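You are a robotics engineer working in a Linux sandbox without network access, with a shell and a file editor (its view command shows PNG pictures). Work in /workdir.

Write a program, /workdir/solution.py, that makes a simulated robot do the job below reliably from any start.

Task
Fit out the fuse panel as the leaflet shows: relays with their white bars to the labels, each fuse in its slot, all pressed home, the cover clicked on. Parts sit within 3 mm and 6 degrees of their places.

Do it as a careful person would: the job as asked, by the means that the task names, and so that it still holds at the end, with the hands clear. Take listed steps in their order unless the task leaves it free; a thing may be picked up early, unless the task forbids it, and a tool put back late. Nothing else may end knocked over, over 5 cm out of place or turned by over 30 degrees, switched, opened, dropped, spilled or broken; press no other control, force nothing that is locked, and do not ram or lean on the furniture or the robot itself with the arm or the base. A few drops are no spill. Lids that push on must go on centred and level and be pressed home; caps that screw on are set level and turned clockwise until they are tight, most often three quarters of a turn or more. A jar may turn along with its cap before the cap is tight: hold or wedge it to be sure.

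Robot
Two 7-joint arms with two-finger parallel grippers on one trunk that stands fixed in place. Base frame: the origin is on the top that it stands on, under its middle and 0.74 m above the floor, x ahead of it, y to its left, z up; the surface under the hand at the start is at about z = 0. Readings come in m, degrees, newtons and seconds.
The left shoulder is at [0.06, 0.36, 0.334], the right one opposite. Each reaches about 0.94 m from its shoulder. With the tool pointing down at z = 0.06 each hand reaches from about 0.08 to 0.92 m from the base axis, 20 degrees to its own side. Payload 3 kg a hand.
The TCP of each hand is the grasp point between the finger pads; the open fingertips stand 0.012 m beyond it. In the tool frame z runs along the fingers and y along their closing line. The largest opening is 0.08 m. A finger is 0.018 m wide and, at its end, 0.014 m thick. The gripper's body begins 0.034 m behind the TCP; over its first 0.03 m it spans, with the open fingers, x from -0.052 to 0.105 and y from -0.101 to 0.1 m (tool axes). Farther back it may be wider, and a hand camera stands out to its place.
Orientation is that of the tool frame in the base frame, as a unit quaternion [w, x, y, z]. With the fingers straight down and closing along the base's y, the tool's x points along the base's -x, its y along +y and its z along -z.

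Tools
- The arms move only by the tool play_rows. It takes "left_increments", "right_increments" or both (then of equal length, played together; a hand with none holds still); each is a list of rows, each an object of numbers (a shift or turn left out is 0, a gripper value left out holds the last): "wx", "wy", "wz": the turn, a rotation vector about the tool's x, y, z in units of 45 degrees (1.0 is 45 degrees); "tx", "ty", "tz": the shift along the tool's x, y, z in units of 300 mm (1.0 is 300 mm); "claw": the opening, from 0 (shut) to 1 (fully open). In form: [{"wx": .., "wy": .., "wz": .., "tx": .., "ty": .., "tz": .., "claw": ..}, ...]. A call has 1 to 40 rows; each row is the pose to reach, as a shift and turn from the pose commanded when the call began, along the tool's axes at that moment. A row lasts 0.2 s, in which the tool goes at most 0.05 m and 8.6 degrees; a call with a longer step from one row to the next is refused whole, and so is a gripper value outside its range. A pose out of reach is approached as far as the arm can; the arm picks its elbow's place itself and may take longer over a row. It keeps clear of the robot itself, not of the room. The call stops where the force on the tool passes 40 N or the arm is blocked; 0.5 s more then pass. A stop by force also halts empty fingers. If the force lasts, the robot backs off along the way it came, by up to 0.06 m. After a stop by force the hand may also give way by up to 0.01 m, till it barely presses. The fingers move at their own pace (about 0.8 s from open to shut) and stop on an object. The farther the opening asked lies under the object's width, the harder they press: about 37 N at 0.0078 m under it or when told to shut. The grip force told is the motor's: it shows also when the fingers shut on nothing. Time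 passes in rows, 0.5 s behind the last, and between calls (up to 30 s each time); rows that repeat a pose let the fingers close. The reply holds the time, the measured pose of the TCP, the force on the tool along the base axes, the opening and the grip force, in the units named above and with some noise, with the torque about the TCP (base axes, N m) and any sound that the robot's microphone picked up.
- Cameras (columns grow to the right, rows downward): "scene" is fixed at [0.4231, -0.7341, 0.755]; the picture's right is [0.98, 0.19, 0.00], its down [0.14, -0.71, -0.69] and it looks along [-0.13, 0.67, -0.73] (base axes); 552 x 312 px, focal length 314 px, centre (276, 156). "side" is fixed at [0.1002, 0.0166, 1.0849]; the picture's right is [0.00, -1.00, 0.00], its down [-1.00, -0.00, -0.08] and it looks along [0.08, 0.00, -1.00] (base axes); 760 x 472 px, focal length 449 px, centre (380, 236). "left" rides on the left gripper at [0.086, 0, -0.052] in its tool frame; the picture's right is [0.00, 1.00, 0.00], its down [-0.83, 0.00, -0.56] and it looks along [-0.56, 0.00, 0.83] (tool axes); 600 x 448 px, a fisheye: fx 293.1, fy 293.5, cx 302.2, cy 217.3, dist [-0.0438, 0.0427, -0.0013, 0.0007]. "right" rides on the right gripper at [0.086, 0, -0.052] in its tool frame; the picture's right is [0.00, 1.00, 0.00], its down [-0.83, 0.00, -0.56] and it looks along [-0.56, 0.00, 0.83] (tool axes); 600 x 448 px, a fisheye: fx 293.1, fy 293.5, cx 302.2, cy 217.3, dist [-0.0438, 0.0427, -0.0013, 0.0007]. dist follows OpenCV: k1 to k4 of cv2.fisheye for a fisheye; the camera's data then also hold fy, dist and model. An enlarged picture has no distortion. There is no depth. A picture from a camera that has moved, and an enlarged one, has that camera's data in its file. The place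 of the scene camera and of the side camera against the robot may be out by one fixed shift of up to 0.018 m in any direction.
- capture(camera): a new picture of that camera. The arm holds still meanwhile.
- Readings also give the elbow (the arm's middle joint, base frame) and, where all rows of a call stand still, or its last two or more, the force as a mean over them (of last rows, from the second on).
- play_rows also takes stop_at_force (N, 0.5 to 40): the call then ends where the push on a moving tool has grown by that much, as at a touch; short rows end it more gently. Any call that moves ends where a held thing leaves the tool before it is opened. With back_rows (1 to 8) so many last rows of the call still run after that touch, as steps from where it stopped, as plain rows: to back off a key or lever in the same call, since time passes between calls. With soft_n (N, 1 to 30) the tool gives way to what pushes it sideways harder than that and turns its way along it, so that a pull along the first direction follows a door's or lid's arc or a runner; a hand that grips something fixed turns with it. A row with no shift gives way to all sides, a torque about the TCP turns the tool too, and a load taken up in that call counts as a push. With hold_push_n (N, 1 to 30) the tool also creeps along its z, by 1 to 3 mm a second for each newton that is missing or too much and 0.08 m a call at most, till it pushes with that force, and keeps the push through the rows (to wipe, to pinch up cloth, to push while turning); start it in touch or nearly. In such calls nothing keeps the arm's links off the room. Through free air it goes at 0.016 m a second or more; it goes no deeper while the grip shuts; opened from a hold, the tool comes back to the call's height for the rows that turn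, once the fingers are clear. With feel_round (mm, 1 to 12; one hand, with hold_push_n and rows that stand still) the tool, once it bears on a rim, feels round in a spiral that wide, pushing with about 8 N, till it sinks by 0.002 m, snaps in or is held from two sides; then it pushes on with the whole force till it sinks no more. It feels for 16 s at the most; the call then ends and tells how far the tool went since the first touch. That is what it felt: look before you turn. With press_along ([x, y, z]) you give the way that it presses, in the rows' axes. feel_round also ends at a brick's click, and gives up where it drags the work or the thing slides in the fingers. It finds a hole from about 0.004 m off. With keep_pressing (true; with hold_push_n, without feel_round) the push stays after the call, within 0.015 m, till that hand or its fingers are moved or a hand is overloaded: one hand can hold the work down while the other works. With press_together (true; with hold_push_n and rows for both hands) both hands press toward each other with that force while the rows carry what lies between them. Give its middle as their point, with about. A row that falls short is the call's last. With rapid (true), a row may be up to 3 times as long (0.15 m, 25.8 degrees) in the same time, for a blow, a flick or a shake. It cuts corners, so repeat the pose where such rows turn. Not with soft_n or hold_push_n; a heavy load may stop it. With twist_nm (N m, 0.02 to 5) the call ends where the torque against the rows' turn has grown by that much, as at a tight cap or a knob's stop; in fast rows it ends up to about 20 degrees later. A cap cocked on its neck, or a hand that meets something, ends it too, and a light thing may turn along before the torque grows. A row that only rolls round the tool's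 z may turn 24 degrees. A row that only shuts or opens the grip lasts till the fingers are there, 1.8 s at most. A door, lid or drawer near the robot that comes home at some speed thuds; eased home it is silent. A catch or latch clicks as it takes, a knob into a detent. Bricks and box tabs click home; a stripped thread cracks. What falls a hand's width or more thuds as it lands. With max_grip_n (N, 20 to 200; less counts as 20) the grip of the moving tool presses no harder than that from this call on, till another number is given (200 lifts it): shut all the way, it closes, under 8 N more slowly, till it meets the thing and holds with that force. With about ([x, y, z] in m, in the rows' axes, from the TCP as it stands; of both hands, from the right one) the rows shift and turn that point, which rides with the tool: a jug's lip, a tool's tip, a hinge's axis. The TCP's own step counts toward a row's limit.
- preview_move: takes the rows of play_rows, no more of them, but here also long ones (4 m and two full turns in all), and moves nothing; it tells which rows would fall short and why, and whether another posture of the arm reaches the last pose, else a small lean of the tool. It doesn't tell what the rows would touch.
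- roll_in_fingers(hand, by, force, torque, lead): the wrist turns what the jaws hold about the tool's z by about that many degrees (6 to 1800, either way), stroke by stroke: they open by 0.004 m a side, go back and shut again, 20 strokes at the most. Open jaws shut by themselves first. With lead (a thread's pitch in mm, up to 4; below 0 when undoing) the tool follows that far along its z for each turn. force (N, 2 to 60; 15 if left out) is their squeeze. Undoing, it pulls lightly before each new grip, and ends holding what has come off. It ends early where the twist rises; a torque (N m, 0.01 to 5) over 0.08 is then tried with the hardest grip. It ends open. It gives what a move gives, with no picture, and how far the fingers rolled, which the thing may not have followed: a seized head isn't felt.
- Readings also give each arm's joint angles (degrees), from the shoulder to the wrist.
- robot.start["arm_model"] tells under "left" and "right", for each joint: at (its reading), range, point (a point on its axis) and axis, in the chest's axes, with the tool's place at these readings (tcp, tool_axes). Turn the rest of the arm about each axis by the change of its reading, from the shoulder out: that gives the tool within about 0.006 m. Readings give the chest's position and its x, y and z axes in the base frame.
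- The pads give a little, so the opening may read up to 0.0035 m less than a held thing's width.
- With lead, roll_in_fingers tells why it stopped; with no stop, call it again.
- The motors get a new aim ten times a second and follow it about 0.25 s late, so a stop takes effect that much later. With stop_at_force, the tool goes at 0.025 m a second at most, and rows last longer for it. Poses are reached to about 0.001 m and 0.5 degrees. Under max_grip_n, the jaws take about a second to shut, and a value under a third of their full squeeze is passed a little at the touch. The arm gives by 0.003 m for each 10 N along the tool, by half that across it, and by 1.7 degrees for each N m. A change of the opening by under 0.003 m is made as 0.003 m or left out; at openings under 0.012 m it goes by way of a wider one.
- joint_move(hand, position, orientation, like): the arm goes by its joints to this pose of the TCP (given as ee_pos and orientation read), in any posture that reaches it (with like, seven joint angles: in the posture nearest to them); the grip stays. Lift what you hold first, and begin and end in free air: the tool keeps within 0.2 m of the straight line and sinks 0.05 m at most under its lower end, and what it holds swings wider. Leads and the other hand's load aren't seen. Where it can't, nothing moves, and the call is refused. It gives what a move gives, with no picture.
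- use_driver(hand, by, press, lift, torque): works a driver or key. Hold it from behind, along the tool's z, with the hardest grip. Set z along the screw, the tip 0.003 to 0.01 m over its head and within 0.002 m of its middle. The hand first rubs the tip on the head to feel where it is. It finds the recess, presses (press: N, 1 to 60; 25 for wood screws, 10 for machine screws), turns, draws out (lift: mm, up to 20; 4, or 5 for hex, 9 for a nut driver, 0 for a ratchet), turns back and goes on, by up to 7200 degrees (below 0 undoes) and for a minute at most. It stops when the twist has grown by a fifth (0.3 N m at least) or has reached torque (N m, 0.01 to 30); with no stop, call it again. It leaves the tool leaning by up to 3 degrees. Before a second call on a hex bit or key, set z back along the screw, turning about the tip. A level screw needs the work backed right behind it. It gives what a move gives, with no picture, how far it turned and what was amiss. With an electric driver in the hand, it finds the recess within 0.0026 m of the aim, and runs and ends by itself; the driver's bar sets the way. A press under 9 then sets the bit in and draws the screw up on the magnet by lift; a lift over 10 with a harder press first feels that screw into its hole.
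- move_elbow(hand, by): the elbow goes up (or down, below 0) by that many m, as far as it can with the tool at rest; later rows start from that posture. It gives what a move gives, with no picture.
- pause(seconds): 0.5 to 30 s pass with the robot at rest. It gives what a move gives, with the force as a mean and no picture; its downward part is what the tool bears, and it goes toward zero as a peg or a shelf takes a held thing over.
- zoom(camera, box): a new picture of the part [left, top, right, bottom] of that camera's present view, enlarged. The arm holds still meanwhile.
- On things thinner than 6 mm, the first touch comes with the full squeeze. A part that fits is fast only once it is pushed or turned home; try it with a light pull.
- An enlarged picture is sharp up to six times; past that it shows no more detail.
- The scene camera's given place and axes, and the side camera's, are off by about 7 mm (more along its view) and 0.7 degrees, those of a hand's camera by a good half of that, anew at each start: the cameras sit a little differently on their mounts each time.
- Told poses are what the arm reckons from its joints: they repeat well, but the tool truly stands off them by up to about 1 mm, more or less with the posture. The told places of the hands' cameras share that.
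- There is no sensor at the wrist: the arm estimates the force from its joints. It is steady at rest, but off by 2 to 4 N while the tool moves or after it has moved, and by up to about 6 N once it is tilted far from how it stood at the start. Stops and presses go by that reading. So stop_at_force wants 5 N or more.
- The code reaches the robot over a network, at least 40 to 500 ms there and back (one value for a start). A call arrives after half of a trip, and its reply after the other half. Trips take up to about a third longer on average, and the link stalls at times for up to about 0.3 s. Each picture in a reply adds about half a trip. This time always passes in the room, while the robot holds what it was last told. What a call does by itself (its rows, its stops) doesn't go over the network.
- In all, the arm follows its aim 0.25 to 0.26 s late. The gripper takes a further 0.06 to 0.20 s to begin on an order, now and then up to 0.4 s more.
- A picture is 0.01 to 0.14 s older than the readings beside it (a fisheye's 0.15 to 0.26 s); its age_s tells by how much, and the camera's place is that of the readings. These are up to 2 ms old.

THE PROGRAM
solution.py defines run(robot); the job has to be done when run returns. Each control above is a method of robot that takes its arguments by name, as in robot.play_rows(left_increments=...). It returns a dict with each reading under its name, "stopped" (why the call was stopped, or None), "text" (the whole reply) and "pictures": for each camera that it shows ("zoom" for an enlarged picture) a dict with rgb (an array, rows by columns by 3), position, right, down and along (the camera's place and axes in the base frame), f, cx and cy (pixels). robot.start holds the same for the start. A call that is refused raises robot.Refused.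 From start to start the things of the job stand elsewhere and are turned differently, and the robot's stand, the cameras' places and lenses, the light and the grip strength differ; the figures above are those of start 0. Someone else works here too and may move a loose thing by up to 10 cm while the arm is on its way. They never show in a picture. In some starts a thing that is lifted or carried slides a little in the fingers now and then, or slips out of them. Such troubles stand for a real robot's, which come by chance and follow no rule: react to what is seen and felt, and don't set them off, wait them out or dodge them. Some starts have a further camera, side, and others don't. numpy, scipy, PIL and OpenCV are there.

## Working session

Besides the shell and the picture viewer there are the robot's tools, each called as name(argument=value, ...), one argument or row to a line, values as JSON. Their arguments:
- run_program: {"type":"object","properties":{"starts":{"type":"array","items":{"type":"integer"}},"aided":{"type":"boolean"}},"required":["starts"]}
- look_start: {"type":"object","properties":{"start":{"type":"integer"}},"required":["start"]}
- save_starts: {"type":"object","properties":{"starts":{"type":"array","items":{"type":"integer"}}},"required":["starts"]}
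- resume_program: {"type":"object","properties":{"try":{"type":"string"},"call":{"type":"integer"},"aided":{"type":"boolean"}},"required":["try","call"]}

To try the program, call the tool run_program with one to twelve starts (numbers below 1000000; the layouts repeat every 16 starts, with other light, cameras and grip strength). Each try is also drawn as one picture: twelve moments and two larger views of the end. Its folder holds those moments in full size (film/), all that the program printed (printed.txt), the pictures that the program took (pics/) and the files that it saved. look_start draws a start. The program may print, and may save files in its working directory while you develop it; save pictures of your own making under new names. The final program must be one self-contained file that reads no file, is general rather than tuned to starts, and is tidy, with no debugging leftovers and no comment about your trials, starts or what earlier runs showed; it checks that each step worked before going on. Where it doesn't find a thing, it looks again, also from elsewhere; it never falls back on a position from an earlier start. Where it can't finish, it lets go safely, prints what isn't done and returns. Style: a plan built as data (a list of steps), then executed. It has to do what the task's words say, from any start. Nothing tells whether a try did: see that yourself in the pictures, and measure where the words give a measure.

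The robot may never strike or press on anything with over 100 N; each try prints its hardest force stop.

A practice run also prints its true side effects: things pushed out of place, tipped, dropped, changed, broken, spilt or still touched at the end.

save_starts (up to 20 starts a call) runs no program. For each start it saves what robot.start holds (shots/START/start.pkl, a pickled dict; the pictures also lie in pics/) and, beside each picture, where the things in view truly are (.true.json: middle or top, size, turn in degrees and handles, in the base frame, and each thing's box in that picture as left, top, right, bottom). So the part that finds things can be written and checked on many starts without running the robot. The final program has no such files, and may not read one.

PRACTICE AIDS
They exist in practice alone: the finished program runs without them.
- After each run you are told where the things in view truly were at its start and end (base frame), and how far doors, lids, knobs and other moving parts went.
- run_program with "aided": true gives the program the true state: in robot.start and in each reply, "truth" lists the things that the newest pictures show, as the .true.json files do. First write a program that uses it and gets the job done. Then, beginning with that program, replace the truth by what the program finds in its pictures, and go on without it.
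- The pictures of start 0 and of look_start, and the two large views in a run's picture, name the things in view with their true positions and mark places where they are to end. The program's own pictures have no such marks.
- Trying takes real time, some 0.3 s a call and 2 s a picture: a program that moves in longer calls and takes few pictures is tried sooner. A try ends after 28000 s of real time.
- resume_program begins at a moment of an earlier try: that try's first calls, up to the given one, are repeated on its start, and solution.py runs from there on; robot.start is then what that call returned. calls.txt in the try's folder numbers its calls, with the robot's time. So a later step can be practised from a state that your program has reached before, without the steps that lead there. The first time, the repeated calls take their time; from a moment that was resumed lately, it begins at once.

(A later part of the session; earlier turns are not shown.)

```bash
cd /workdir && cat src/30* src/35* src/37*
```

```text
# ---------------------------------------------------------------- fitting shapes to pictures

class View:
    """A picture from a hand's camera; `camera` is the camera's pose in the base frame."""

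    def __init__(self, data, camera):
        self.data, self.camera, self.rgb = data, camera, data["rgb"]
        self.known_slopes = {}

    @property
    def eye(self):
        return self.camera[:3, 3]

    def pixels(self, points):
        c, d = (np.asarray(points) - self.eye) @ self.camera[:3, :3], self.data
        if "dist" in d:
            off = np.hypot(c[..., 0], c[..., 1]) + 1e-12
            angle = np.arctan2(off, c[..., 2])
            scale = angle * np.polyval([*d["dist"][::-1], 1], angle ** 2) / off
        else:
            scale = 1 / np.maximum(c[..., 2], 1e-3)
        return c[..., :2] * scale[..., None] * [d["f"], d.get("fy", d["f"])] + [d["cx"] - 0.5, d["cy"] - 0.5]

    def shows(self, pixels, border=2):
        return ((pixels >= border) & (pixels < np.array(self.rgb.shape[1::-1]) - 1 - border)).all(-1)

    def scale(self, point):
        """Pixels to a metre at that point."""
        return self.data["f"] / norm(point - self.eye)

    def slopes(self, blur):
        """How each colour changes to the right and downward, against its level nearby."""
        if blur not in self.known_slopes:
            image = cv2.GaussianBlur(self.rgb.astype(np.float32), (0, 0), blur)
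            level = cv2.blur(image, (int(16 * blur) | 1,) * 2) + 25
            self.known_slopes[blur] = [cv2.Sobel(image, cv2.CV_32F, dx, 1 - dx, scale=blur / 8) / level
                                       for dx in (1, 0)]
        return self.known_slopes[blur]


def sample(image, pixels):
    """The image's values between its pixels."""
    flat = pixels.reshape(-1, 2).astype(np.float32)
    rows = np.resize(flat, (len(flat) // 1000 + 1, 1000, 2))
    values = cv2.remap(image, rows, None, cv2.INTER_LINEAR, borderMode=cv2.BORDER_REPLICATE)
    return values.reshape(-1, *image.shape[2:])[:len(flat)].reshape(*pixels.shape[:-1], *image.shape[2:])


class Shape:
    """A thing as boxes, with points along their edges and round the marks on their upper faces.

    A solid is (box, radius of its edges); a mark is (flat box, +1 if light or -1 if dark).
    """

    def __init__(self, solids, marks=(), step=2 * MM):
        self.boxes = [solid for solid, _ in solids]
        rows = []
        for (middle, half), radius, sign in [(*s, 0) for s in solids] + [(m, 0, sign) for m, sign in marks]:
            axes = middle[:3, :3].T
            for (a, b, c), sb, sc in itertools.product(((0, 2, 1), (1, 2, 0), (2, 0, 1)), (1, -1), (1, -1)):
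                if half[a] < 1 * MM or sign and sb < 0:
                    continue
                count = max(2, round(2 * half[a] / step))
                centre = middle[:3, 3] + axes[b] * sb * (half[b] - radius) + axes[c] * sc * (half[c] - radius)
                for share in (np.arange(count) + 0.5) / count * 2 - 1:
                    point = centre + axes[a] * share * (half[a] - radius - 0.4 * MM)
                    rows.append([point, axes[a], axes[b] * sb, axes[c] * sc, (radius, sign, 0)])
        self.points, self.along, self.face, self.other_face, extra = np.swapaxes(rows, 0, 1)
        self.radius, self.sign = extra[:, 0], extra[:, 1]

    def outline(self, view, T, blockers=()):
        """The edge points that show at pose T: places in the thing, pixels, normals and signs."""
        eye = apply(inv(T), view.eye)
        to_eye = eye - self.points
        a, b = (self.face * to_eye).sum(1), (self.other_face * to_eye).sum(1)
        rim = self.face * np.abs(b)[:, None] + self.other_face * np.abs(a)[:, None]
        out = np.where(((a > 0) & (b > 0))[:, None], self.face + self.other_face, rim + 1e-12)
        out /= norm(out)[:, None]
        points = self.points + out * self.radius[:, None]
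        keep = np.where(self.sign != 0, a, np.maximum(a, b)) > 0.02 * norm(to_eye)
        lifted = points + to_eye / norm(to_eye)[:, None] * (0.5 * MM + 1.5 * self.radius[:, None])
        keep &= ~hidden(grown(self.boxes, -0.05 * MM), eye, lifted + out * 0.45 * self.radius[:, None])
        keep &= ~hidden(blockers, view.eye, apply(T, lifted))
        points, along, outward = points[keep], self.along[keep], self.other_face[keep]
        pixels = view.pixels(apply(T, points))
        tangent = view.pixels(apply(T, points + along * MM)) - pixels
        normals = tangent[:, ::-1] * [1, -1] / (norm(tangent)[:, None] + 1e-9)
        normals *= np.sign(((view.pixels(apply(T, points + outward * MM)) - pixels) * normals).sum(1) + 1e-12)[:, None]
        seen = view.shows(pixels) & (norm(tangent) > 0.3 * view.scale(T[:3, 3]) * MM)
        return points[seen], pixels[seen], normals[seen], self.sign[keep][seen]


FAINT_EDGE = 0.035


def search(view, shape, poses, shifts, blockers=(), keep=3):
    """The best of the poses, each tried with every shift, as a list of (share of edges found, pose)."""
    step = norm(shifts[1] - shifts[0]) * view.scale(poses[0][:3, 3])
    shrink = max(1, int(step / 2))
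    dx, dy = view.slopes(round(max(1.3, step / 5), 1))
    maps = []
    for angle in np.arange(12) * np.pi / 12:
        across = norm(dx * np.float32(np.cos(angle)) + dy * np.float32(np.sin(angle)))
        along = norm(dy * np.float32(np.cos(angle)) - dx * np.float32(np.sin(angle)))
        strength = np.maximum(across - 1.5 * along - FAINT_EDGE / 4, 0) / (across + FAINT_EDGE)
        strength = cv2.dilate(strength, np.ones((2 * int(step / 2) + 1,) * 2, np.uint8))
        maps.append(cv2.GaussianBlur(strength, (0, 0), max(0.6, step / 2))[::shrink, ::shrink])
    maps = np.pad(maps, ((0, 0), (1, 1), (1, 1)))
    found = []
    for T in poses:
        _, pixels, normals, _ = shape.outline(view, T, blockers)
        if len(pixels) < 12:
            continue
        layer = np.round(np.arctan2(normals[:, 1], normals[:, 0]) / np.pi * 12).astype(int) % 12
        moved = pixels + (view.pixels(T[:3, 3] + shifts) - view.pixels(T[:3, 3]))[:, None]
        cells = np.clip(np.round(moved / shrink).astype(int) + 1, 0, np.array(maps.shape[:0:-1]) - 1)
        scores = maps[layer, cells[..., 1], cells[..., 0]].sum(1) / (len(pixels) + 8)
        found.append((scores.max(), shift(*shifts[scores.argmax()]) @ T))
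    best = []
    for score, T in sorted(found, key=lambda pair: -pair[0]):
        if len(best) < keep and all(norm(untwist(inv(T) @ other) * [1, 1, 1, 0.02, 0.02, 0.02]) > 5 * MM
                                    for _, other in best):
            best.append((score, T))
    return best


def refine(view, shape, T, spread, reach, blockers=()):
    """Pull the shape's edges onto those of the picture, from up to `reach` (m) away.

    `spread` is how far the pose may be off along and about the thing's own axes (m, degrees);
    None stands for a thing that rests on a level. Gives the share of edges found and the pose.
    """
    if spread is None:
        upright = np.abs(T[2, :3]) > 0.7
        spread = np.r_[np.where(upright, 0.7 * MM, 3 * MM), np.where(upright, 6, 1)]
    spread = np.r_[spread[:3], np.radians(spread[3:])]
    scale = view.scale(T[:3, 3])
    dx, dy = view.slopes(round(max(1.3, 0.14 * MM * scale), 1))
    finest = max(1.5, 0.25 * MM * scale)
    start, way, share = T, np.zeros(6), 0.0
    for width in np.geomspace(max(reach * scale, finest), finest, 7):
        points, pixels, normals, signs = shape.outline(view, T, blockers)
        if len(points) < 12:
            return 0.0, T
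        offsets = np.arange(-np.ceil(2 * width) - 1, np.ceil(2 * width) + 2)
        line = pixels[:, None] + normals[:, None] * offsets[:, None]
        gx, gy, n = sample(dx, line), sample(dy, line), normals[:, None, :, None]
        across, along = gx * n[:, :, 0] + gy * n[:, :, 1], gy * n[:, :, 0] - gx * n[:, :, 1]
        strength = np.where(signs[:, None] != 0, -signs[:, None] * across.sum(-1) / 3 ** 0.5, norm(across))
        before, middle, after = strength[:, :-2], strength[:, 1:-1], strength[:, 2:]
        clear = np.maximum(middle - 1.5 * norm(along)[:, 1:-1] - FAINT_EDGE / 4, 0) / (np.abs(middle) + FAINT_EDGE)
        merit = clear * (middle >= before) * (middle > after) * np.exp(-0.5 * (offsets[1:-1] / width) ** 2)
        at = (np.arange(len(points)), merit.argmax(1))
        bend = np.minimum(before[at] - 2 * middle[at] + after[at], -1e-9)
        wanted = (pixels * normals).sum(1) + offsets[1:-1][at[1]] + np.clip((before - after)[at] / bend / 2, -1, 1)
        weights = clear[at] * (merit[at] > 0)

        def misses(v):
            return (view.pixels(apply(start @ twist(v), points)) * normals).sum(1) - wanted

        for _ in range(3):
            miss = misses(way)
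            J = np.array([(misses(way + nudge) - miss) / 1e-5 for nudge in np.eye(6) * 1e-5]).T
            trust = weights / (1 + (miss / (0.5 * width)) ** 2) ** 2 / (1.5 * finest) ** 2
            way = way - np.linalg.solve(J.T @ (trust[:, None] * J) + np.diag(spread ** -2.0),
                                        J.T @ (trust * miss) + way / spread ** 2)
        T = start @ twist(way)
        share = (np.minimum(weights / 0.4, 1) * (np.abs(misses(way)) < 1.5 * finest)).sum() / (len(points) + 4)
    return share, T


def grid(reach, step, first=(1, 0, 0), second=(0, 1, 0)):
    """Shifts on a square grid along two directions."""
    steps = np.arange(-round(reach / step), round(reach / step) + 1) * step
    return (steps[:, None, None] * first + steps[None, :, None] * second).reshape(-1, 3)


def best_of(fits):
    return max(fits, key=lambda fit: fit[0])


def match(view, shape, poses, shifts, spread, blockers=()):
    """Search, then refine: the share of edges found and the pose of the best fit."""
    reach = 1.2 * norm(shifts[1] - shifts[0])
    fits = [refine(view, shape, T, spread, reach, blockers) for _, T in search(view, shape, poses, shifts, blockers)]
    return best_of(fits + [(0.0, poses[0])])


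def match_aloft(view, shape, poses, doubt, blockers, angle=2):
    """Match a thing that may be off by `doubt` (m) in any direction, also toward the camera."""
    right, down, _ = view.camera[:3, :3].T
    ray = poses[0][:3, 3] - view.eye
    poses = [shift(*ray / norm(ray) * depth) @ T for T in poses for depth in np.linspace(-doubt, doubt, 7)]
    return match(view, shape, poses, grid(doubt, doubt / 8, right, down), [8 * MM] * 3 + [angle] * 3, blockers)


# ---------------------------------------------------------------- the things of the job

PANEL_TOP = 33 * MM
FUSE_SLOTS = [shift(-22 * MM, (80.5 - 23 * k) * MM) for k in range(8)]
RELAY_SLOTS = [shift(31 * MM, (60 - 60 * k) * MM) for k in range(3)]


def flat(x, y, T=np.eye(4)):
    return box(x, y, (0, 0), T)


LABELS = ([(flat((-19.1, -15.9), (-14.1, 14.1), slot @ shift(z=0.5 * MM)), 1) for slot in RELAY_SLOTS]
          + [(flat((-54, -38), (-92, 92), shift(z=0.6 * MM)), 1)])
PANEL = Shape([], (
    [(flat((x - 4.85, x + 4.55), (-1.2, 1.2), slot), -1) for slot in FUSE_SLOTS for x in (-8.1, 8.1)]
    + [(flat((x - 4, x + 3.7), (y - 1.2, y + 1.2), slot), -1) for slot in RELAY_SLOTS
       for x, y in ((-8.4, 0), (0, 8.4), (0, -8.4))]
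    + [(flat((6.7, 9.05), (-3.85, 3.85), slot), -1) for slot in RELAY_SLOTS] + LABELS), 4 * MM)


def rod(a, b, radius, z):
    """A box round a level rod from a to b (mm)."""
    way = np.subtract(b, a)
    return box((0, norm(way)), (-radius, radius), z, shift(*np.multiply(a, MM)) @ turn("z", heading(way)))


CABLE = [(58, -55), (100, -57), (120, -72), (139, -100), (148, -150)]
PANEL_BOXES = ([box((-56, 56), (-98, 98), (-8, 0)), box((-60, 60), (-102, 102), (-33, -8)),
                box((-11, 11), (-126, 126), (-33, -28)), box((-7, 7), (-122, 122), (-33, -23)),
                box((132, 170), (-183, -148), (-33, -5)), box((170, 186), (-176, -156), (-33, -25))]
               + [rod(a, b, 10, (-33, -11)) for a, b in zip(CABLE, CABLE[1:])])
HOLDER_TOP = 18 * MM
HOLDER = Shape([(box((-93, 93), (-88, 88), (-18, 0)), 0.8 * MM)],
               [(flat((x - 12.5, x + 12.5), (y - 1.5, y + 1.5)), -1) for x in (-66, -4) for y in (-63, -21, 21, 63)]
               + [(flat((49.5, 74.5), (y - 10, y + 10)), -1) for y in (-60, 0, 60)], 4 * MM)
COVER_TOP = 43 * MM
COVER_SEAT = shift(z=COVER_TOP - 8 * MM)
HANDLE = box((-32, 32), (-9, 9), (0, 15.5))
COVER = Shape([(box((-101.8, 101.8), (-59.8, 59.8), (-2.95, -2.75)), 0), (HANDLE, 1.5 * MM)], step=3 * MM)
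COVER_BOXES = [box((-102, 102), (-60, 60), (-43, 0)), HANDLE]
TRAY_BOXES = [box((-66, 66), (-66, 66), (0, 38))]
LEAFLET_WIDTH, LEAFLET_LEAN = 415, 27
UNSEEN_ROOM = [box((0, 900), (-900, 900), (0, 130)), box((570, 900), (-900, 900), (0, 280)),
               box((690, 1200), (-1500, 1500), (0, 1200))]
ROOM_ROUND_PANEL = [box((415, 900), (-1500, 1500), (0, 1200)), box((220, 900), (-1500, -560), (0, 290)),
                    box((220, 900), (580, 1500), (0, 290))]


class Kind:
    """A fuse or a relay. Its frame is that of its slot, moved to the middle of its body.

    It fits its slot in any of its `turns`, is easily mistaken for its `rolls`, and may lie in any of its `rests`.
    """

    def __init__(self, name, body, radius, legs, marks, gap, turns, rolls, rests):
        self.name, self.half = name, np.array(body) * MM / 2
        self.seat = shift(z=self.half[2] + gap * MM)
        self.turns = [turn("z", degrees) for degrees in turns]
        self.rolls = [turn("z", degrees) for degrees in rolls]
        self.rests = [turn("x", about_x) @ turn("z", about_z) for about_x, about_z in rests]
        self.body, self.radius, self.marks = box(*np.outer(body, [-0.5, 0.5])), radius * MM, marks
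        self.legs = [box(*leg) for leg in legs]
        self.shape = Shape([(self.body, self.radius)] + [(leg, 0) for leg in self.legs], marks, 1.5 * MM)
        self.leg_room = box(*np.c_[np.min(legs, 0)[:, 0], np.max(legs, 0)[:, 1]])
        self.corners = np.vstack([corners(b) for b in self.shape.boxes])
        self.tips = np.array([0, 0, self.corners[:, 2].min()])
        self.travel = -apply(self.seat, self.tips)[2]

    def resting(self, place, level, R):
        """The pose, turned by R, in which it touches the level at that place."""
        return shift(*place[:2], level - apply(R, self.corners)[:, 2].min()) @ R

    def uprightness(self, T):
        """By how many degrees it is from lying on a side that it can be passed on from."""
        up = np.abs(T[2, :3])
        return np.degrees(np.arccos(min(1, up[1] if self is FUSE else up[:2].max())))


FUSE = Kind("fuse", (29, 9, 21), 0.85, [((x - 3.95, x + 3.95), (-0.4, 0.4), (-23, -10.5)) for x in (-8.15, 8.15)],
            marks=[], gap=0.3, turns=(0, 180), rolls=(0,), rests=[(-90, 0), (-90, 90), (180, 0)])
RELAY = Kind("relay", (27.8, 27.8, 25.2), 0.6,
             [((x - 3.15, x + 3.15), (y - 0.4, y + 0.4), (-24, -12.6)) for x, y in ((-8.4, 0), (0, 8.4), (0, -8.4))]
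             + [((7.6, 8.4), (-3.15, 3.15), (-24, -12.6))],
             marks=[(flat((-12.3, -8.3), (-11.9, 11.9), shift(z=12.7 * MM)), 1)], gap=1.1, turns=(0,),
             rolls=(0, 90, 180, 270), rests=[(-90, 0), (-90, 90), (-90, 180), (-90, 270), (180, 0), (0, 0)])

RELAY_COLOURS = ("grey", "grey", "brown")
FUSE_COLOURS = ("blue", "green", "yellow", "red", "orange", "yellow", "blue", "green")
# Each row is filled from its far end, so that no part is carried over its fitted neighbours.
FITTINGS = ([(RELAY, colour, slot) for colour, slot in zip(RELAY_COLOURS, RELAY_SLOTS)][::-1]
            + [(FUSE, colour, slot) for colour, slot in zip(FUSE_COLOURS, FUSE_SLOTS)][::-1])
WANTED = Counter((kind, colour) for kind, colour, _ in FITTINGS)
FULL_PANEL = Shape([(placed(slot @ kind.seat, [kind.body])[0], kind.radius) for kind, _, slot in FITTINGS],
                   LABELS + [(placed(slot @ kind.seat, [mark])[0], sign)
                             for kind, _, slot in FITTINGS for mark, sign in kind.marks], 3 * MM)


def find_panel(view, shape, T, doubt, blockers):
    """The share of edges found and the panel's pose as this picture has it, within `doubt` (m) of T."""
    poses = [T @ turn("z", yaw) for yaw in np.linspace(-1, 1, 5) * doubt / (6 * MM)]
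    return match_aloft(view, shape, poses, doubt, blockers)


HUES = {"red": (-20, 9), "orange": (13, 31), "yellow": (36, 66), "green": (105, 160), "blue": (200, 250)}


def colour_of(view, kind, T, blockers):
    """The name of the colour of the body's upper face; None where glare or a cover hides it."""
    up = np.abs(T[2, :3]).argmax()
    spots = np.roll(np.insert(grid(0.8, 0.4)[:, :2], 0, np.sign(T[2, up]), 1), up, 1)
    points = apply(T, spots * kind.half)
    points = points[~hidden([*blockers, *placed(T, kind.legs)], view.eye, points)]
    if len(points) < 8:
        return None
    rgb = np.median(sample(cv2.blur(view.rgb, (5, 5)), view.pixels(points)), 0)
    if kind is RELAY:
        warmth = np.log((rgb[0] + 6) / (rgb[2] + 6))
        return "brown" if warmth > 0.35 else "grey" if warmth < 0.13 and rgb.max() < 225 else None
    hue, saturation, _ = colorsys.rgb_to_hsv(*rgb)
    hue = (hue * 360 + 60) % 360 - 60
    return next((name for name, (low, high) in HUES.items() if low < hue < high and saturation > 0.45), None)


class Part:
    """A fuse or a relay, and where it was last seen."""

    def __init__(self, kind, pose, colour):
        self.kind, self.pose, self.colour = kind, pose, colour
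        self.setbacks, self.home = Counter(), False

    def __str__(self):
        return f"the {self.colour} {self.kind.name}"

    def boxes(self):
        return placed(self.pose, [self.kind.body, self.kind.leg_room])


# ---------------------------------------------------------------- charts of the table

CELL = 2 * MM
CHART = np.dstack(np.meshgrid(np.arange(-0.02, 0.70, CELL), np.arange(-0.80, 0.80, CELL), indexing="ij"))


def tones(rgb):
    """Lightness, warmth and greenness, as logarithms."""
    r, g, b = np.moveaxis(np.log(np.asarray(rgb, np.float32) + 6), -1, 0)
    return np.stack([(r + g + b) / 3, r - b, g - (r + b) / 2], -1)


def chart_of(view, z):
    """The picture laid on the level z: its tones against the table's, and how well each cell is seen."""
    points = np.dstack([CHART, np.full(CHART.shape[:2], z)])
    pixels = view.pixels(points)
    rgb = sample(cv2.GaussianBlur(view.rgb.astype(np.float32), (0, 0), 0.7), pixels)
    steepness = (view.eye[2] - z) / norm(points - view.eye)
    seen = view.shows(pixels) & (steepness > 0.55)
    seen[seen] = ~hidden(grown(view.hand_boxes, 3 * MM), view.eye, points[seen])
    chart = tones(rgb)
    return chart - np.median(chart[seen & (steepness > 0.7)], 0), seen * steepness ** 8


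def mosaic(views, z):
    charts, weights = zip(*(chart_of(view, z) for view in views))
    weights = np.array(weights)[..., None] ** 3
    return ((np.array(charts) * weights).sum(0) / (weights.sum(0) + 1e-12)).astype(np.float32)


def ramp(values, low, high):
    return np.clip((values - low) / (high - low), 0, 1).astype(np.float32)


def rectangles(marked, length, width, z, count=1):
    """The poses at which a rectangle covers the most marked cells and has the fewest round it."""
    marked = cv2.resize(marked, None, fx=0.5, fy=0.5, interpolation=cv2.INTER_AREA)
    steps = np.arange(-36, 37) * 2 * CELL
    around = np.stack(np.meshgrid(steps, steps, [0], indexing="ij"), -1)[:, :, 0]
    yaws, scores = np.arange(-90, 90, 3), []
    for yaw in yaws:
        out = (np.abs(around @ turn("z", yaw)[:3, :2]) - [length / 2, width / 2]).max(-1)
        inside = ramp(out, CELL, -CELL)
        band = ramp(out, 16 * MM, 14 * MM) - inside
        scores.append(cv2.filter2D(marked, -1, inside / inside.sum() - band / band.sum()))
    best, which, found = np.max(scores, 0), np.argmax(scores, 0), []
    places = CHART[::2, ::2] + CELL / 2
    for _ in range(count):
        cell = np.unravel_index(best.argmax(), best.shape)
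        if best[cell] > 0.4:
            found.append(shift(*places[cell], z) @ turn("z", yaws[which[cell]]))
        best[norm(places - places[cell]) < 0.9 * width] = 0
    return found


def grey_rectangles(views):
    """Where the panel and its cover may be."""
    _, warmth, green = np.moveaxis(mosaic(views, 0.033), -1, 0)
    found = rectangles(ramp(warmth, -0.1, -0.22) * ramp(green, 0.2, 0.1), 0.204, 0.12, 0, count=7)
    return [T for T in found if T[0, 3] < 0.57 and distance_to(ARM_FEET + ROBOT_POST, raised(T, 0.01)[:3, 3]) > 0.03]


def wooden_rectangles(views):
    light, warmth, _ = np.moveaxis(mosaic(views, HOLDER_TOP), -1, 0)
    return rectangles(ramp(light + 2 * warmth, 0.2, 0.42) * (warmth > -0.1), 0.186, 0.176, HOLDER_TOP)


def tray_boxes(views):
    trays = rectangles(ramp(mosaic(views, 0.02)[..., 2], 0.1, 0.2), 0.125, 0.125, 0)
    return [b for tray in trays for b in placed(tray, TRAY_BOXES)]


def leaflet_boxes(views):
    """A leaning box for each sheet of paper that stands at the far side of the table."""
    light, warmth, _ = np.moveaxis(mosaic(views, 0), -1, 0)
    paper = ndimage.binary_opening((warmth < -0.12) & (light > 0.3) & (CHART[..., 0] > 0.42), np.ones((3, 3)))
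    labels, count = ndimage.label(paper)
    boxes = []
    for sheet in (labels == k + 1 for k in range(count)):
        if sheet.any(0).sum() * CELL < 0.12:
            continue
        foot = CHART[sheet.argmax(0), np.arange(sheet.shape[1])][sheet.any(0)]
        slopes = np.tan(np.radians(np.arange(-25, 25, 0.25)))
        offsets = foot[:, 0] - np.outer(slopes, foot[:, 1])
        nearest = np.percentile(offsets, 15, axis=1)
        astray = np.abs(offsets - nearest[:, None] - MM)
        k = (astray < 2.5 * MM).sum(1).argmax()
        T = shift(nearest[k]) @ turn("z", -np.degrees(np.arctan(slopes[k])))
        along = foot[astray[k] < 7 * MM, 1] / MM / np.cos(np.arctan(slopes[k]))
        spare = 12 + np.clip(LEAFLET_WIDTH - np.ptp(along), 0, 100)
        boxes.append(box((0, 120), (along.min() - spare, along.max() + spare), (-10, 305), T @ turn("y", LEAFLET_LEAN)))
    return boxes


def oddness(views, known, top=None):
    """How unlike the bare table, or the bare top of a box, each cell looks, where no known box hides it."""
    level = 0 if top is None else corners(top)[:, 2].max()
    points = np.dstack([CHART, np.full(CHART.shape[:2], level + 8 * MM)])
    total, weight = 0, 1e-4
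    for view in views:
        chart, seen = chart_of(view, level + 8 * MM)
        seen[seen > 0] *= ~hidden(grown(known, 3 * MM), view.eye, points[seen > 0])
        if top is not None:
            seen *= distance_to([top], points - [0, 0, 12 * MM]) < -3 * MM
            chart = (chart - np.median(chart[seen > 0], 0)) * (seen > 0)[..., None] if seen.any() else chart
        shade = ndimage.zoom(ndimage.median_filter(chart[::8, ::8, 0], 9), 8, order=1)
        odd = np.maximum.reduce([ramp(np.abs(chart[..., 1]), 0.12, 0.3), ramp(np.abs(chart[..., 2]), 0.05, 0.12),
                                 ramp(chart[..., 0] - shade, 0.35, 0.6)])
        total, weight = total + odd * seen ** 2, weight + seen ** 2
    return (total / weight).astype(np.float32)


def large_blobs(odd):
    return ndimage.label(ndimage.binary_opening(odd > 0.5, np.ones((23, 23))))[0]


def clutter_boxes(odd):
    """Boxes round what is too large to be a part."""
    return [box(*(np.array([CHART[cells][0, 0], CHART[cells][-1, -1]]).T / MM), (0, 130))
            for cells in ndimage.find_objects(large_blobs(odd))]


def odd_spots(odd):
    """Spots of about a part's size, as (how much they stand out, place)."""
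    merit = cv2.GaussianBlur(odd, (0, 0), 4) * (large_blobs(odd) == 0) - cv2.GaussianBlur(odd, (0, 0), 16)
    peaks = (merit == ndimage.maximum_filter(merit, 13)) & (merit > 0.2)
    return list(zip(merit[peaks], CHART[peaks]))
```

```bash
cd /workdir && cat src/40* src/45*
```

```text
# ---------------------------------------------------------------- moving and looking

PARKED = np.radians([30, -63, -56, 117, -50, 103, -49])
ROOM_WANTED = np.array([0.025, 0.02, 0.04])
CRAMPED = 0.035


class Rig:
    """The robot with what it was last told and read, and ways for its arms round the obstacles."""

    def __init__(self, robot, obstacles):
        self.robot, self.obstacles = robot, obstacles
        self.read = dict(robot.start)
        chest = np.array(self.read["chest position"])
        self.arm = {h: Arm(robot.start["arm_model"][h], chest) for h in HANDS}
        self.lens = {h: robot.start["pictures"][h] for h in HANDS}
        self.aim = {h: self.pose(h) for h in HANDS}
        self.camera_fix = {h: np.eye(4) for h in HANDS}
        self.load = {h: np.zeros((0, 4)) for h in HANDS}
        self.unreached = {h: [] for h in HANDS}
        self.snaps = 0
        self.random = np.random.default_rng(1)

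    def call(self, name, **arguments):
        try:
            reply = getattr(self.robot, name)(**arguments)
        except self.robot.Refused as refusal:
            raise Refusal(f"{name} was refused: {refusal}") from None
        self.read.update(reply)
        self.snaps += any(sound in reply["text"] for sound in ("snap", "click"))
        return reply

    def pose(self, hand):
        T = shift(*self.read[hand + "_ee_pos"])
        T[:3, :3] = Rotation.from_quat(np.roll(self.read[hand + "_orientation"], -1)).as_matrix()
        return T

    def joints(self, hand):
        return np.radians(self.read[hand + "_joint angles"])

    def opening(self, hand):
        return self.read[hand + "_opening"]

    def force(self, hand):
        return np.array(self.read[hand + "_ft_force"])

    # ---- straight moves

    def rows(self, hand, goal, step, opening=None, hold=0):
        way = untwist(inv(self.aim[hand]) @ goal)
        count = int(max(1, np.ceil(norm(way[:3]) / step), np.ceil(np.degrees(norm(way[3:])) / 7)))
        count = min(count, 40 - hold)
        units = way / ([0.3] * 3 + [np.pi / 4] * 3)
        claw = {} if opening is None else {"claw": float(opening / FULL_OPENING)}
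        return [{**dict(zip(("tx", "ty", "tz", "wx", "wy", "wz"), (units * min(1, k / count)).tolist())), **claw}
                for k in range(1, count + hold + 1)]

    def slide(self, hand, goal, step=0.03, opening=None, hold=0, **options):
        """Move the tool along a straight line."""
        start = self.aim[hand]
        reply = self.call("play_rows", **{hand + "_increments": self.rows(hand, goal, step, opening, hold)},
                          **options)
        self.aim[hand] = goal.copy()
        if reply["stopped"] and "on the row's line" in reply["text"]:
            way = untwist(inv(start) @ goal)
            done = untwist(inv(start) @ self.pose(hand))[:3] @ way[:3] / max(way[:3] @ way[:3], 1e-12)
            self.aim[hand] = start @ twist(way * np.clip(done, 0, 1))
        elif reply["stopped"] or "short" in reply["text"]:
            self.aim[hand] = self.pose(hand)
        return reply

    def preview(self, hand, goal):
        return self.call("preview_move", **{hand + "_increments": self.rows(hand, goal, 1)[-1:]})["text"]

    def grip(self, hand, opening):
        self.slide(hand, self.aim[hand], opening=opening)
        return self.opening(hand)

    # ---- postures

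    def balls(self, hand, q):
        """Balls round the arm, the hand and its load, for each posture."""
        links, T = self.arm[hand].balls(q)
        reach = self.opening(hand) / 2 + 0.012
        tips = [(0, side * reach, z, 0.017) for side in (-1, 1) for z in (0.002, -0.022)]
        own = np.vstack([PALM_BALLS, tips, self.load[hand]])
        radii = np.broadcast_to(own[:, 3:], (len(q), len(own), 1))
        return np.concatenate([links, np.concatenate([apply(T, own[:, :3]), radii], 2)], 1)

    def room_from_body(self, hand, balls):
        """How far the arm keeps from the robot's body and from itself; the robot shuns its feet most."""
        arm = balls[:, ELBOW:balls.shape[1] - len(self.load[hand])]
        shoulder = self.balls(OTHER[hand], self.joints(OTHER[hand])[None])[:, :UPPER_ARM]
        return np.min([box_gap(ARM_FEET, arm) - 0.02, box_gap(ROBOT_POST, arm), ball_gap(arm, shoulder),
                       ball_gap(balls[:, :UPPER_ARM + 1], arm[:, WRIST - ELBOW:])], 0)

    def rooms(self, hand, q):
        """For each posture, the room from the table and the things, from the body and from the other arm."""
        balls = self.balls(hand, q)
        moving = balls[:, ELBOW:]
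        things = np.minimum(box_gap(self.obstacles(), moving), (moving[..., 2] - moving[..., 3]).min(1))
        other = self.balls(OTHER[hand], self.joints(OTHER[hand])[None])[:, UPPER_ARM:]
        return np.c_[things, self.room_from_body(hand, balls), ball_gap(moving, other)]

    def postures(self, hand, poses):
        """Postures for the first pose from which the tool can go on through the others.

        Gives (cost, postures along the poses), the cheapest first.
        """
        arm, now = self.arm[hand], self.joints(hand)
        q, good = arm.solve(poses[-1], np.vstack([now, arm.seeds]))
        path = [q[good]]
        for pose in poses[-2::-1]:
            if not len(path[0]):
                return []
            q, good = arm.solve(pose, path[0], 25)
            good &= np.abs(q - path[0]).max(1) < 1.2
            path = [p[good] for p in [q] + path]
        if not len(path[0]):
            return []
        cost, things, body = 0.15 * np.abs(path[0] - now).max(1), np.inf, np.inf
        for q in path:
            balls = self.balls(hand, q)
            things = np.minimum(things, box_gap(self.obstacles(), balls[:, ELBOW:PALM]))
            body = np.minimum(body, self.room_from_body(hand, balls))
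            low = np.maximum(0, 0.5 - balls[:, ELBOW, 2]) * 4 + np.maximum(0, 0.2 - balls[:, WRIST, 2]) * 10
            cost = cost + (arm.strain(q) + low) / len(path)
        cost += np.maximum(0, 1 - things / 0.04) ** 2 + 2 * np.maximum(0, 1 - body / CRAMPED) ** 2
        return [(cost[k], np.array([q[k] for q in path])) for k in np.argsort(cost)
                if things[k] > 0.003 and body[k] > -0.02]

    def effort(self, hand, poses):
        """The cost of the best posture for these poses; infinite where the hand can't get to the first."""
        options = self.postures(hand, poses)
        if not options or self.rooms(hand, options[0][1][:1])[0, 0] < 0.005:
            return np.inf
        return options[0][0] + 3 * sum(alike(poses[-1], T, 0.015, 10) for T in self.unreached[hand])

    # ---- moves by the joints

    def route(self, hand, goal):
        """Postures that lead to the goal posture: a tree grows from either end until they meet."""
        arm, ends = self.arm[hand], np.array([self.joints(hand), goal])
        rooms, places = self.rooms(hand, ends), arm.chain(ends)[2][:, :3, 3]

        def free(a, b):
            share = np.linspace(0, 1, int(np.abs(b - a).max() / 0.07) + 4)
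            q = a + np.outer(share, b - a)
            tcp = arm.chain(q)[2][:, :3, 3]
            if (norm(tcp - tcp[0] - np.outer(share, tcp[-1] - tcp[0])).max() > 0.15
                    or tcp[:, 2].min() < min(tcp[0, 2], tcp[-1, 2]) - 0.035):
                return False
            near_the_ends = (rooms + 0.1 * norm(tcp[:, None] - places)[..., None]).min(1)
            return (self.rooms(hand, q) >= np.minimum(ROOM_WANTED, near_the_ends) - 0.003).all()

        def shortened(path):
            if len(path) < 2:
                return []
            k = next(k for k in range(len(path) - 1, 0, -1) if k == 1 or free(path[0], path[k]))
            return [path[k]] + shortened(path[k:])

        if free(*ends):
            return [goal]
        trees = [[ends[0]]], [[ends[1]]]
        for k in range(900):
            target = self.random.normal(ends[0] + self.random.uniform() * (ends[1] - ends[0]), 0.15 + k / 900)
            branch = min(trees[k % 2], key=lambda path: norm(path[-1] - target))
            way = np.clip(target, arm.low + 0.12, arm.high - 0.12) - branch[-1]
            q = branch[-1] + way * min(1, self.random.uniform(0.2, 1.6) / norm(way))
            if free(branch[-1], q):
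                trees[k % 2].append(branch + [q])
                other = min(trees[1 - k % 2], key=lambda path: norm(path[-1] - q))
                if free(q, other[-1]):
                    path = branch + [q] + other[::-1]
                    return shortened(path[::-1] if k % 2 else path)
        return None

    def joint_move(self, hand, q, T=None, halvings=3):
        """Go to a posture, in halves if the whole move is refused; gives the reason of a stop."""
        T = self.arm[hand].chain(q[None])[2][0] if T is None else T
        quaternion = np.roll(Rotation.from_matrix(T[:3, :3]).as_quat(), 1)
        try:
            stopped = self.call("joint_move", hand=hand, position=T[:3, 3].tolist(),
                                orientation=quaternion.tolist(), like=np.degrees(q).tolist())["stopped"]
        except Refusal:
            if not halvings or halvings == 3 and "no clear posture" in self.preview(hand, T):
                raise
            return (self.joint_move(hand, (self.joints(hand) + q) / 2, None, halvings - 1)
                    or self.joint_move(hand, q, T, halvings - 1))
        self.aim[hand] = self.pose(hand) if stopped else T.copy()
        return stopped

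    def go(self, hand, goal, T=None):
        """Go round the obstacles to a posture; tells whether it got there. From a knock it draws back."""
        way = self.route(hand, goal)
        for k, q in enumerate(way or []):
            before = self.joints(hand)
            try:
                stopped = self.joint_move(hand, q, T if k == len(way) - 1 else None)
            except Refusal:
                return False
            if stopped and "left the tool" in stopped:
                raise Trouble(f"the {hand} hand lost its load")
            if stopped:
                self.unreached[hand].append(self.arm[hand].chain(goal[None])[2][0])
                self.joint_move(hand, before)
                return False
        return way is not None

    def park(self, hand):
        """Take the arm out to its side; tells whether it is there."""
        place = self.arm[hand].chain(PARKED[None])[2][0, :3, 3]
        return norm(self.pose(hand)[:3, 3] - place) < 0.03 or any(self.go(hand, PARKED) for _ in range(3))

    def travel(self, hand, poses, make_room=True):
        """Go to the first of the poses, in a posture from which the tool can slide on to the last."""
        paths = []
        for _, path in self.postures(hand, poses):
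            if all(np.abs(path[0] - other[0]).max() > 0.35 for other in paths):
                paths.append(path)
        for attempt, path in enumerate(paths[:1] + paths[:4]):
            rooms = self.rooms(hand, np.vstack([np.linspace(self.joints(hand), path[0], 8)[2:], path]))
            if make_room and (attempt or rooms[:, 2].min() < 0.07):
                self.park(OTHER[hand])
            cramped = len(poses) > 1 and (rooms[6:, 1].min() < CRAMPED or self.arm[hand].strain(path).max() > 0.3)
            if self.go(hand, path[0], poses[0]) and not (cramped and "short" in self.preview(hand, poses[-1])):
                return
        self.unreached[hand].append(poses[-1])
        raise Trouble(f"no way for the {hand} arm")

    # ---- the hands' cameras

    def hand_boxes(self):
        return [b for h in HANDS for b in placed(self.pose(h), hand_boxes(self.opening(h)))]

    def camera(self, hand):
        return View(self.lens[hand], self.pose(hand) @ CAMERA_MOUNT @ self.camera_fix[hand])

    def look(self, hand, target=None, radius=None):
        """A picture from the hand's camera: all of it, or enlarged round a ball."""
        if target is None:
            data = self.call("capture", camera=hand)["pictures"][hand]
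        else:
            whole = self.camera(hand)
            reach = whole.data["f"] * radius / norm(target - whole.eye)
            size = np.array(whole.rgb.shape[1::-1])
            middle = np.clip(whole.pixels(target), 10, size - 10)
            edges = np.r_[np.maximum(middle - reach, 0), np.minimum(middle + reach, size)]
            data = self.call("zoom", camera=hand, box=np.round(edges).astype(int).tolist())["pictures"]["zoom"]
        told = shift(*data["position"])
        told[:3, :3] = Rotation.from_matrix(np.array([data["right"], data["down"], data["along"]]).T).as_matrix()
        view = View(data, told @ self.camera_fix[hand])
        view.hand, view.told, view.tool, view.hand_boxes = hand, told, self.pose(hand), self.hand_boxes()
        return view


def looking_at(target, yaw, tilt, distance):
    """The tool's pose that has the target in the middle of the picture."""
    camera = tool_down((0, 0, 0), yaw, tilt) @ CAMERA_MOUNT
    return tool_down(target - camera[:3, 2] * distance - camera[:3, 3], yaw, tilt)


# ---------------------------------------------------------------- ways to take a part

Grasp = namedtuple("Grasp", "cost tool opening width")
PASSING_OFFSET = 10.25 * MM
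FLOOR_GAP = 1.5 * MM
LAYING_TILTS = range(-45, 46, 3)


def clearance(tools, opening, boxes, floor):
    """How far the hand keeps from the boxes at each of the tool's poses; the fingers may come near the floor."""
    place = tools[0, :3, 3]
    higher = [b for b in near(boxes, place, 0.09) if corners(b)[:, 2].max() > floor + FLOOR_GAP]
    fingers = distance_to(higher, apply(tools, finger_points(opening))).min(1)
    middles = apply(tools, PALM_BALLS[:, :3])
    palm = (np.minimum(distance_to(near(boxes, place, 0.25), middles), middles[..., 2]) - PALM_BALLS[:, 3]).min(1)
    return np.minimum(fingers, palm - 2 * MM)


def tip_drop(tilt):
    """How far the fingers reach below the TCP."""
    return FINGERTIP * np.cos(np.radians(tilt)) + PAD_HALF * np.sin(np.radians(abs(tilt)))


def laying_tilts(kind, held):
    """Tilts of the tool as (how upright the held part is then, tilt), the flattest first."""
    return sorted((round(kind.uprightness(tool_down((0, 0, 0), 0, tilt) @ held)), tilt) for tilt in LAYING_TILTS)


def grasps(part, boxes, to_pass):
    """Grasps across a resting part, never from head to legs, that keep clear of the boxes; the best first.

    To be passed on, a part is taken across its width near the legs, with the camera on their side.
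    """
    T, kind = part.pose, part.kind
    if to_pass and kind.uprightness(T) > 10:
        return []
    points = apply(T, kind.corners)
    floor, top = points[:, 2].min(), apply(T, corners(kind.body))[:, 2].max()
    heights = {max(floor + FLOOR_GAP, top - depth * MM) for depth in ((17,) if to_pass else (17, 9, 5.5))}
    tilts = (0, -10) if to_pass else (0, 12, -12, 25, -25, 38, -38)
    found = []
    for (closing, along), side in itertools.product(itertools.permutations({0, 1, 2} - {np.abs(T[2, :3]).argmax()}),
                                                    (1, -1)):
        if closing == 2 or to_pass and (along != 2 or side > 0):
            continue
        offsets = [PASSING_OFFSET] if to_pass else np.array([0, -6, 6, -11, 11] if along == 2 else [0, -3, 3]) * MM
        yaw = heading(side * T[:3, along])
        awkward = {tilt: abs(tilt) / 40 + laying_tilts(kind, inv(tool_down((0, 0, 0), yaw, tilt)) @ T)[0][0] / 12
                   for tilt in tilts}
        ways = list(itertools.product(tilts, offsets, heights))
        effort = np.array([awkward[tilt] + (not to_pass) * abs(offset) / 0.02 + (height - min(heights)) / 0.03
                           + (top - height < 6 * MM) * 0.5 for tilt, offset, height in ways])
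        for skew in (0,) if to_pass else (0, 15, -15, 30, -30):
            frame = shift(*T[:2, 3]) @ turn("z", yaw + skew)
            across = apply(inv(frame), points)[:, 1]
            width, middle = np.ptp(across), (across.max() + across.min()) / 2
            tools = np.array([frame @ tool_down((offset, middle, height + tip_drop(tilt)), 0, tilt)
                              for tilt, offset, height in ways])
            for gaps in np.array([(5, 5), (3, 3), (1.5, 5), (5, 1.5), (1.5, 1.5)]) * MM:
                moved = tools @ shift(y=(gaps[0] - gaps[1]) / 2)
                room = clearance(moved, width + gaps.sum(), boxes, floor)
                costs = (effort + abs(skew) / 15 + 3 * np.exp(-np.maximum(room, 0) / (1.5 * MM))
                         + 2 * np.exp(-gaps / MM).sum())
                found += [Grasp(costs[k], moved[k], width + gaps.sum(), width) for k in np.flatnonzero(room > 0.8 * MM)]
    return sorted(found, key=lambda grasp: grasp.cost)


def pulls(part, boxes):
    """Level shifts along which a resting part can be drawn clear of the boxes, the best first."""
    points = apply(part.pose, part.kind.shape.points[::3])
    walls = [b for b in near(boxes, part.pose[:3, 3], 0.16) if corners(b)[:, 2].max() > points[:, 2].min() + 2 * MM]
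    found = []
    for length, yaw in itertools.product((0.02, 0.04, 0.07), range(0, 360, 20)):
        pull = turn("z", yaw)[:3, 0] * length
        gaps = np.minimum(distance_to(walls, points + np.linspace(0, 1, 15)[:, None, None] * pull).min(1), 0.06)
        if gaps.min() > min(gaps[0], 3 * MM) - MM:
            found.append((gaps[-1] - 0.3 * length, pull))
    return [pull for _, pull in sorted(found, key=lambda pair: -pair[0])]


def head_grasp(held, depth=13 * MM):
    """The receiver's tool in the frame of a part that the other hand holds at pose `held`."""
    return tool_down((0, 0, depth), 90 * round(heading(held[2, :2]) / 90))
```

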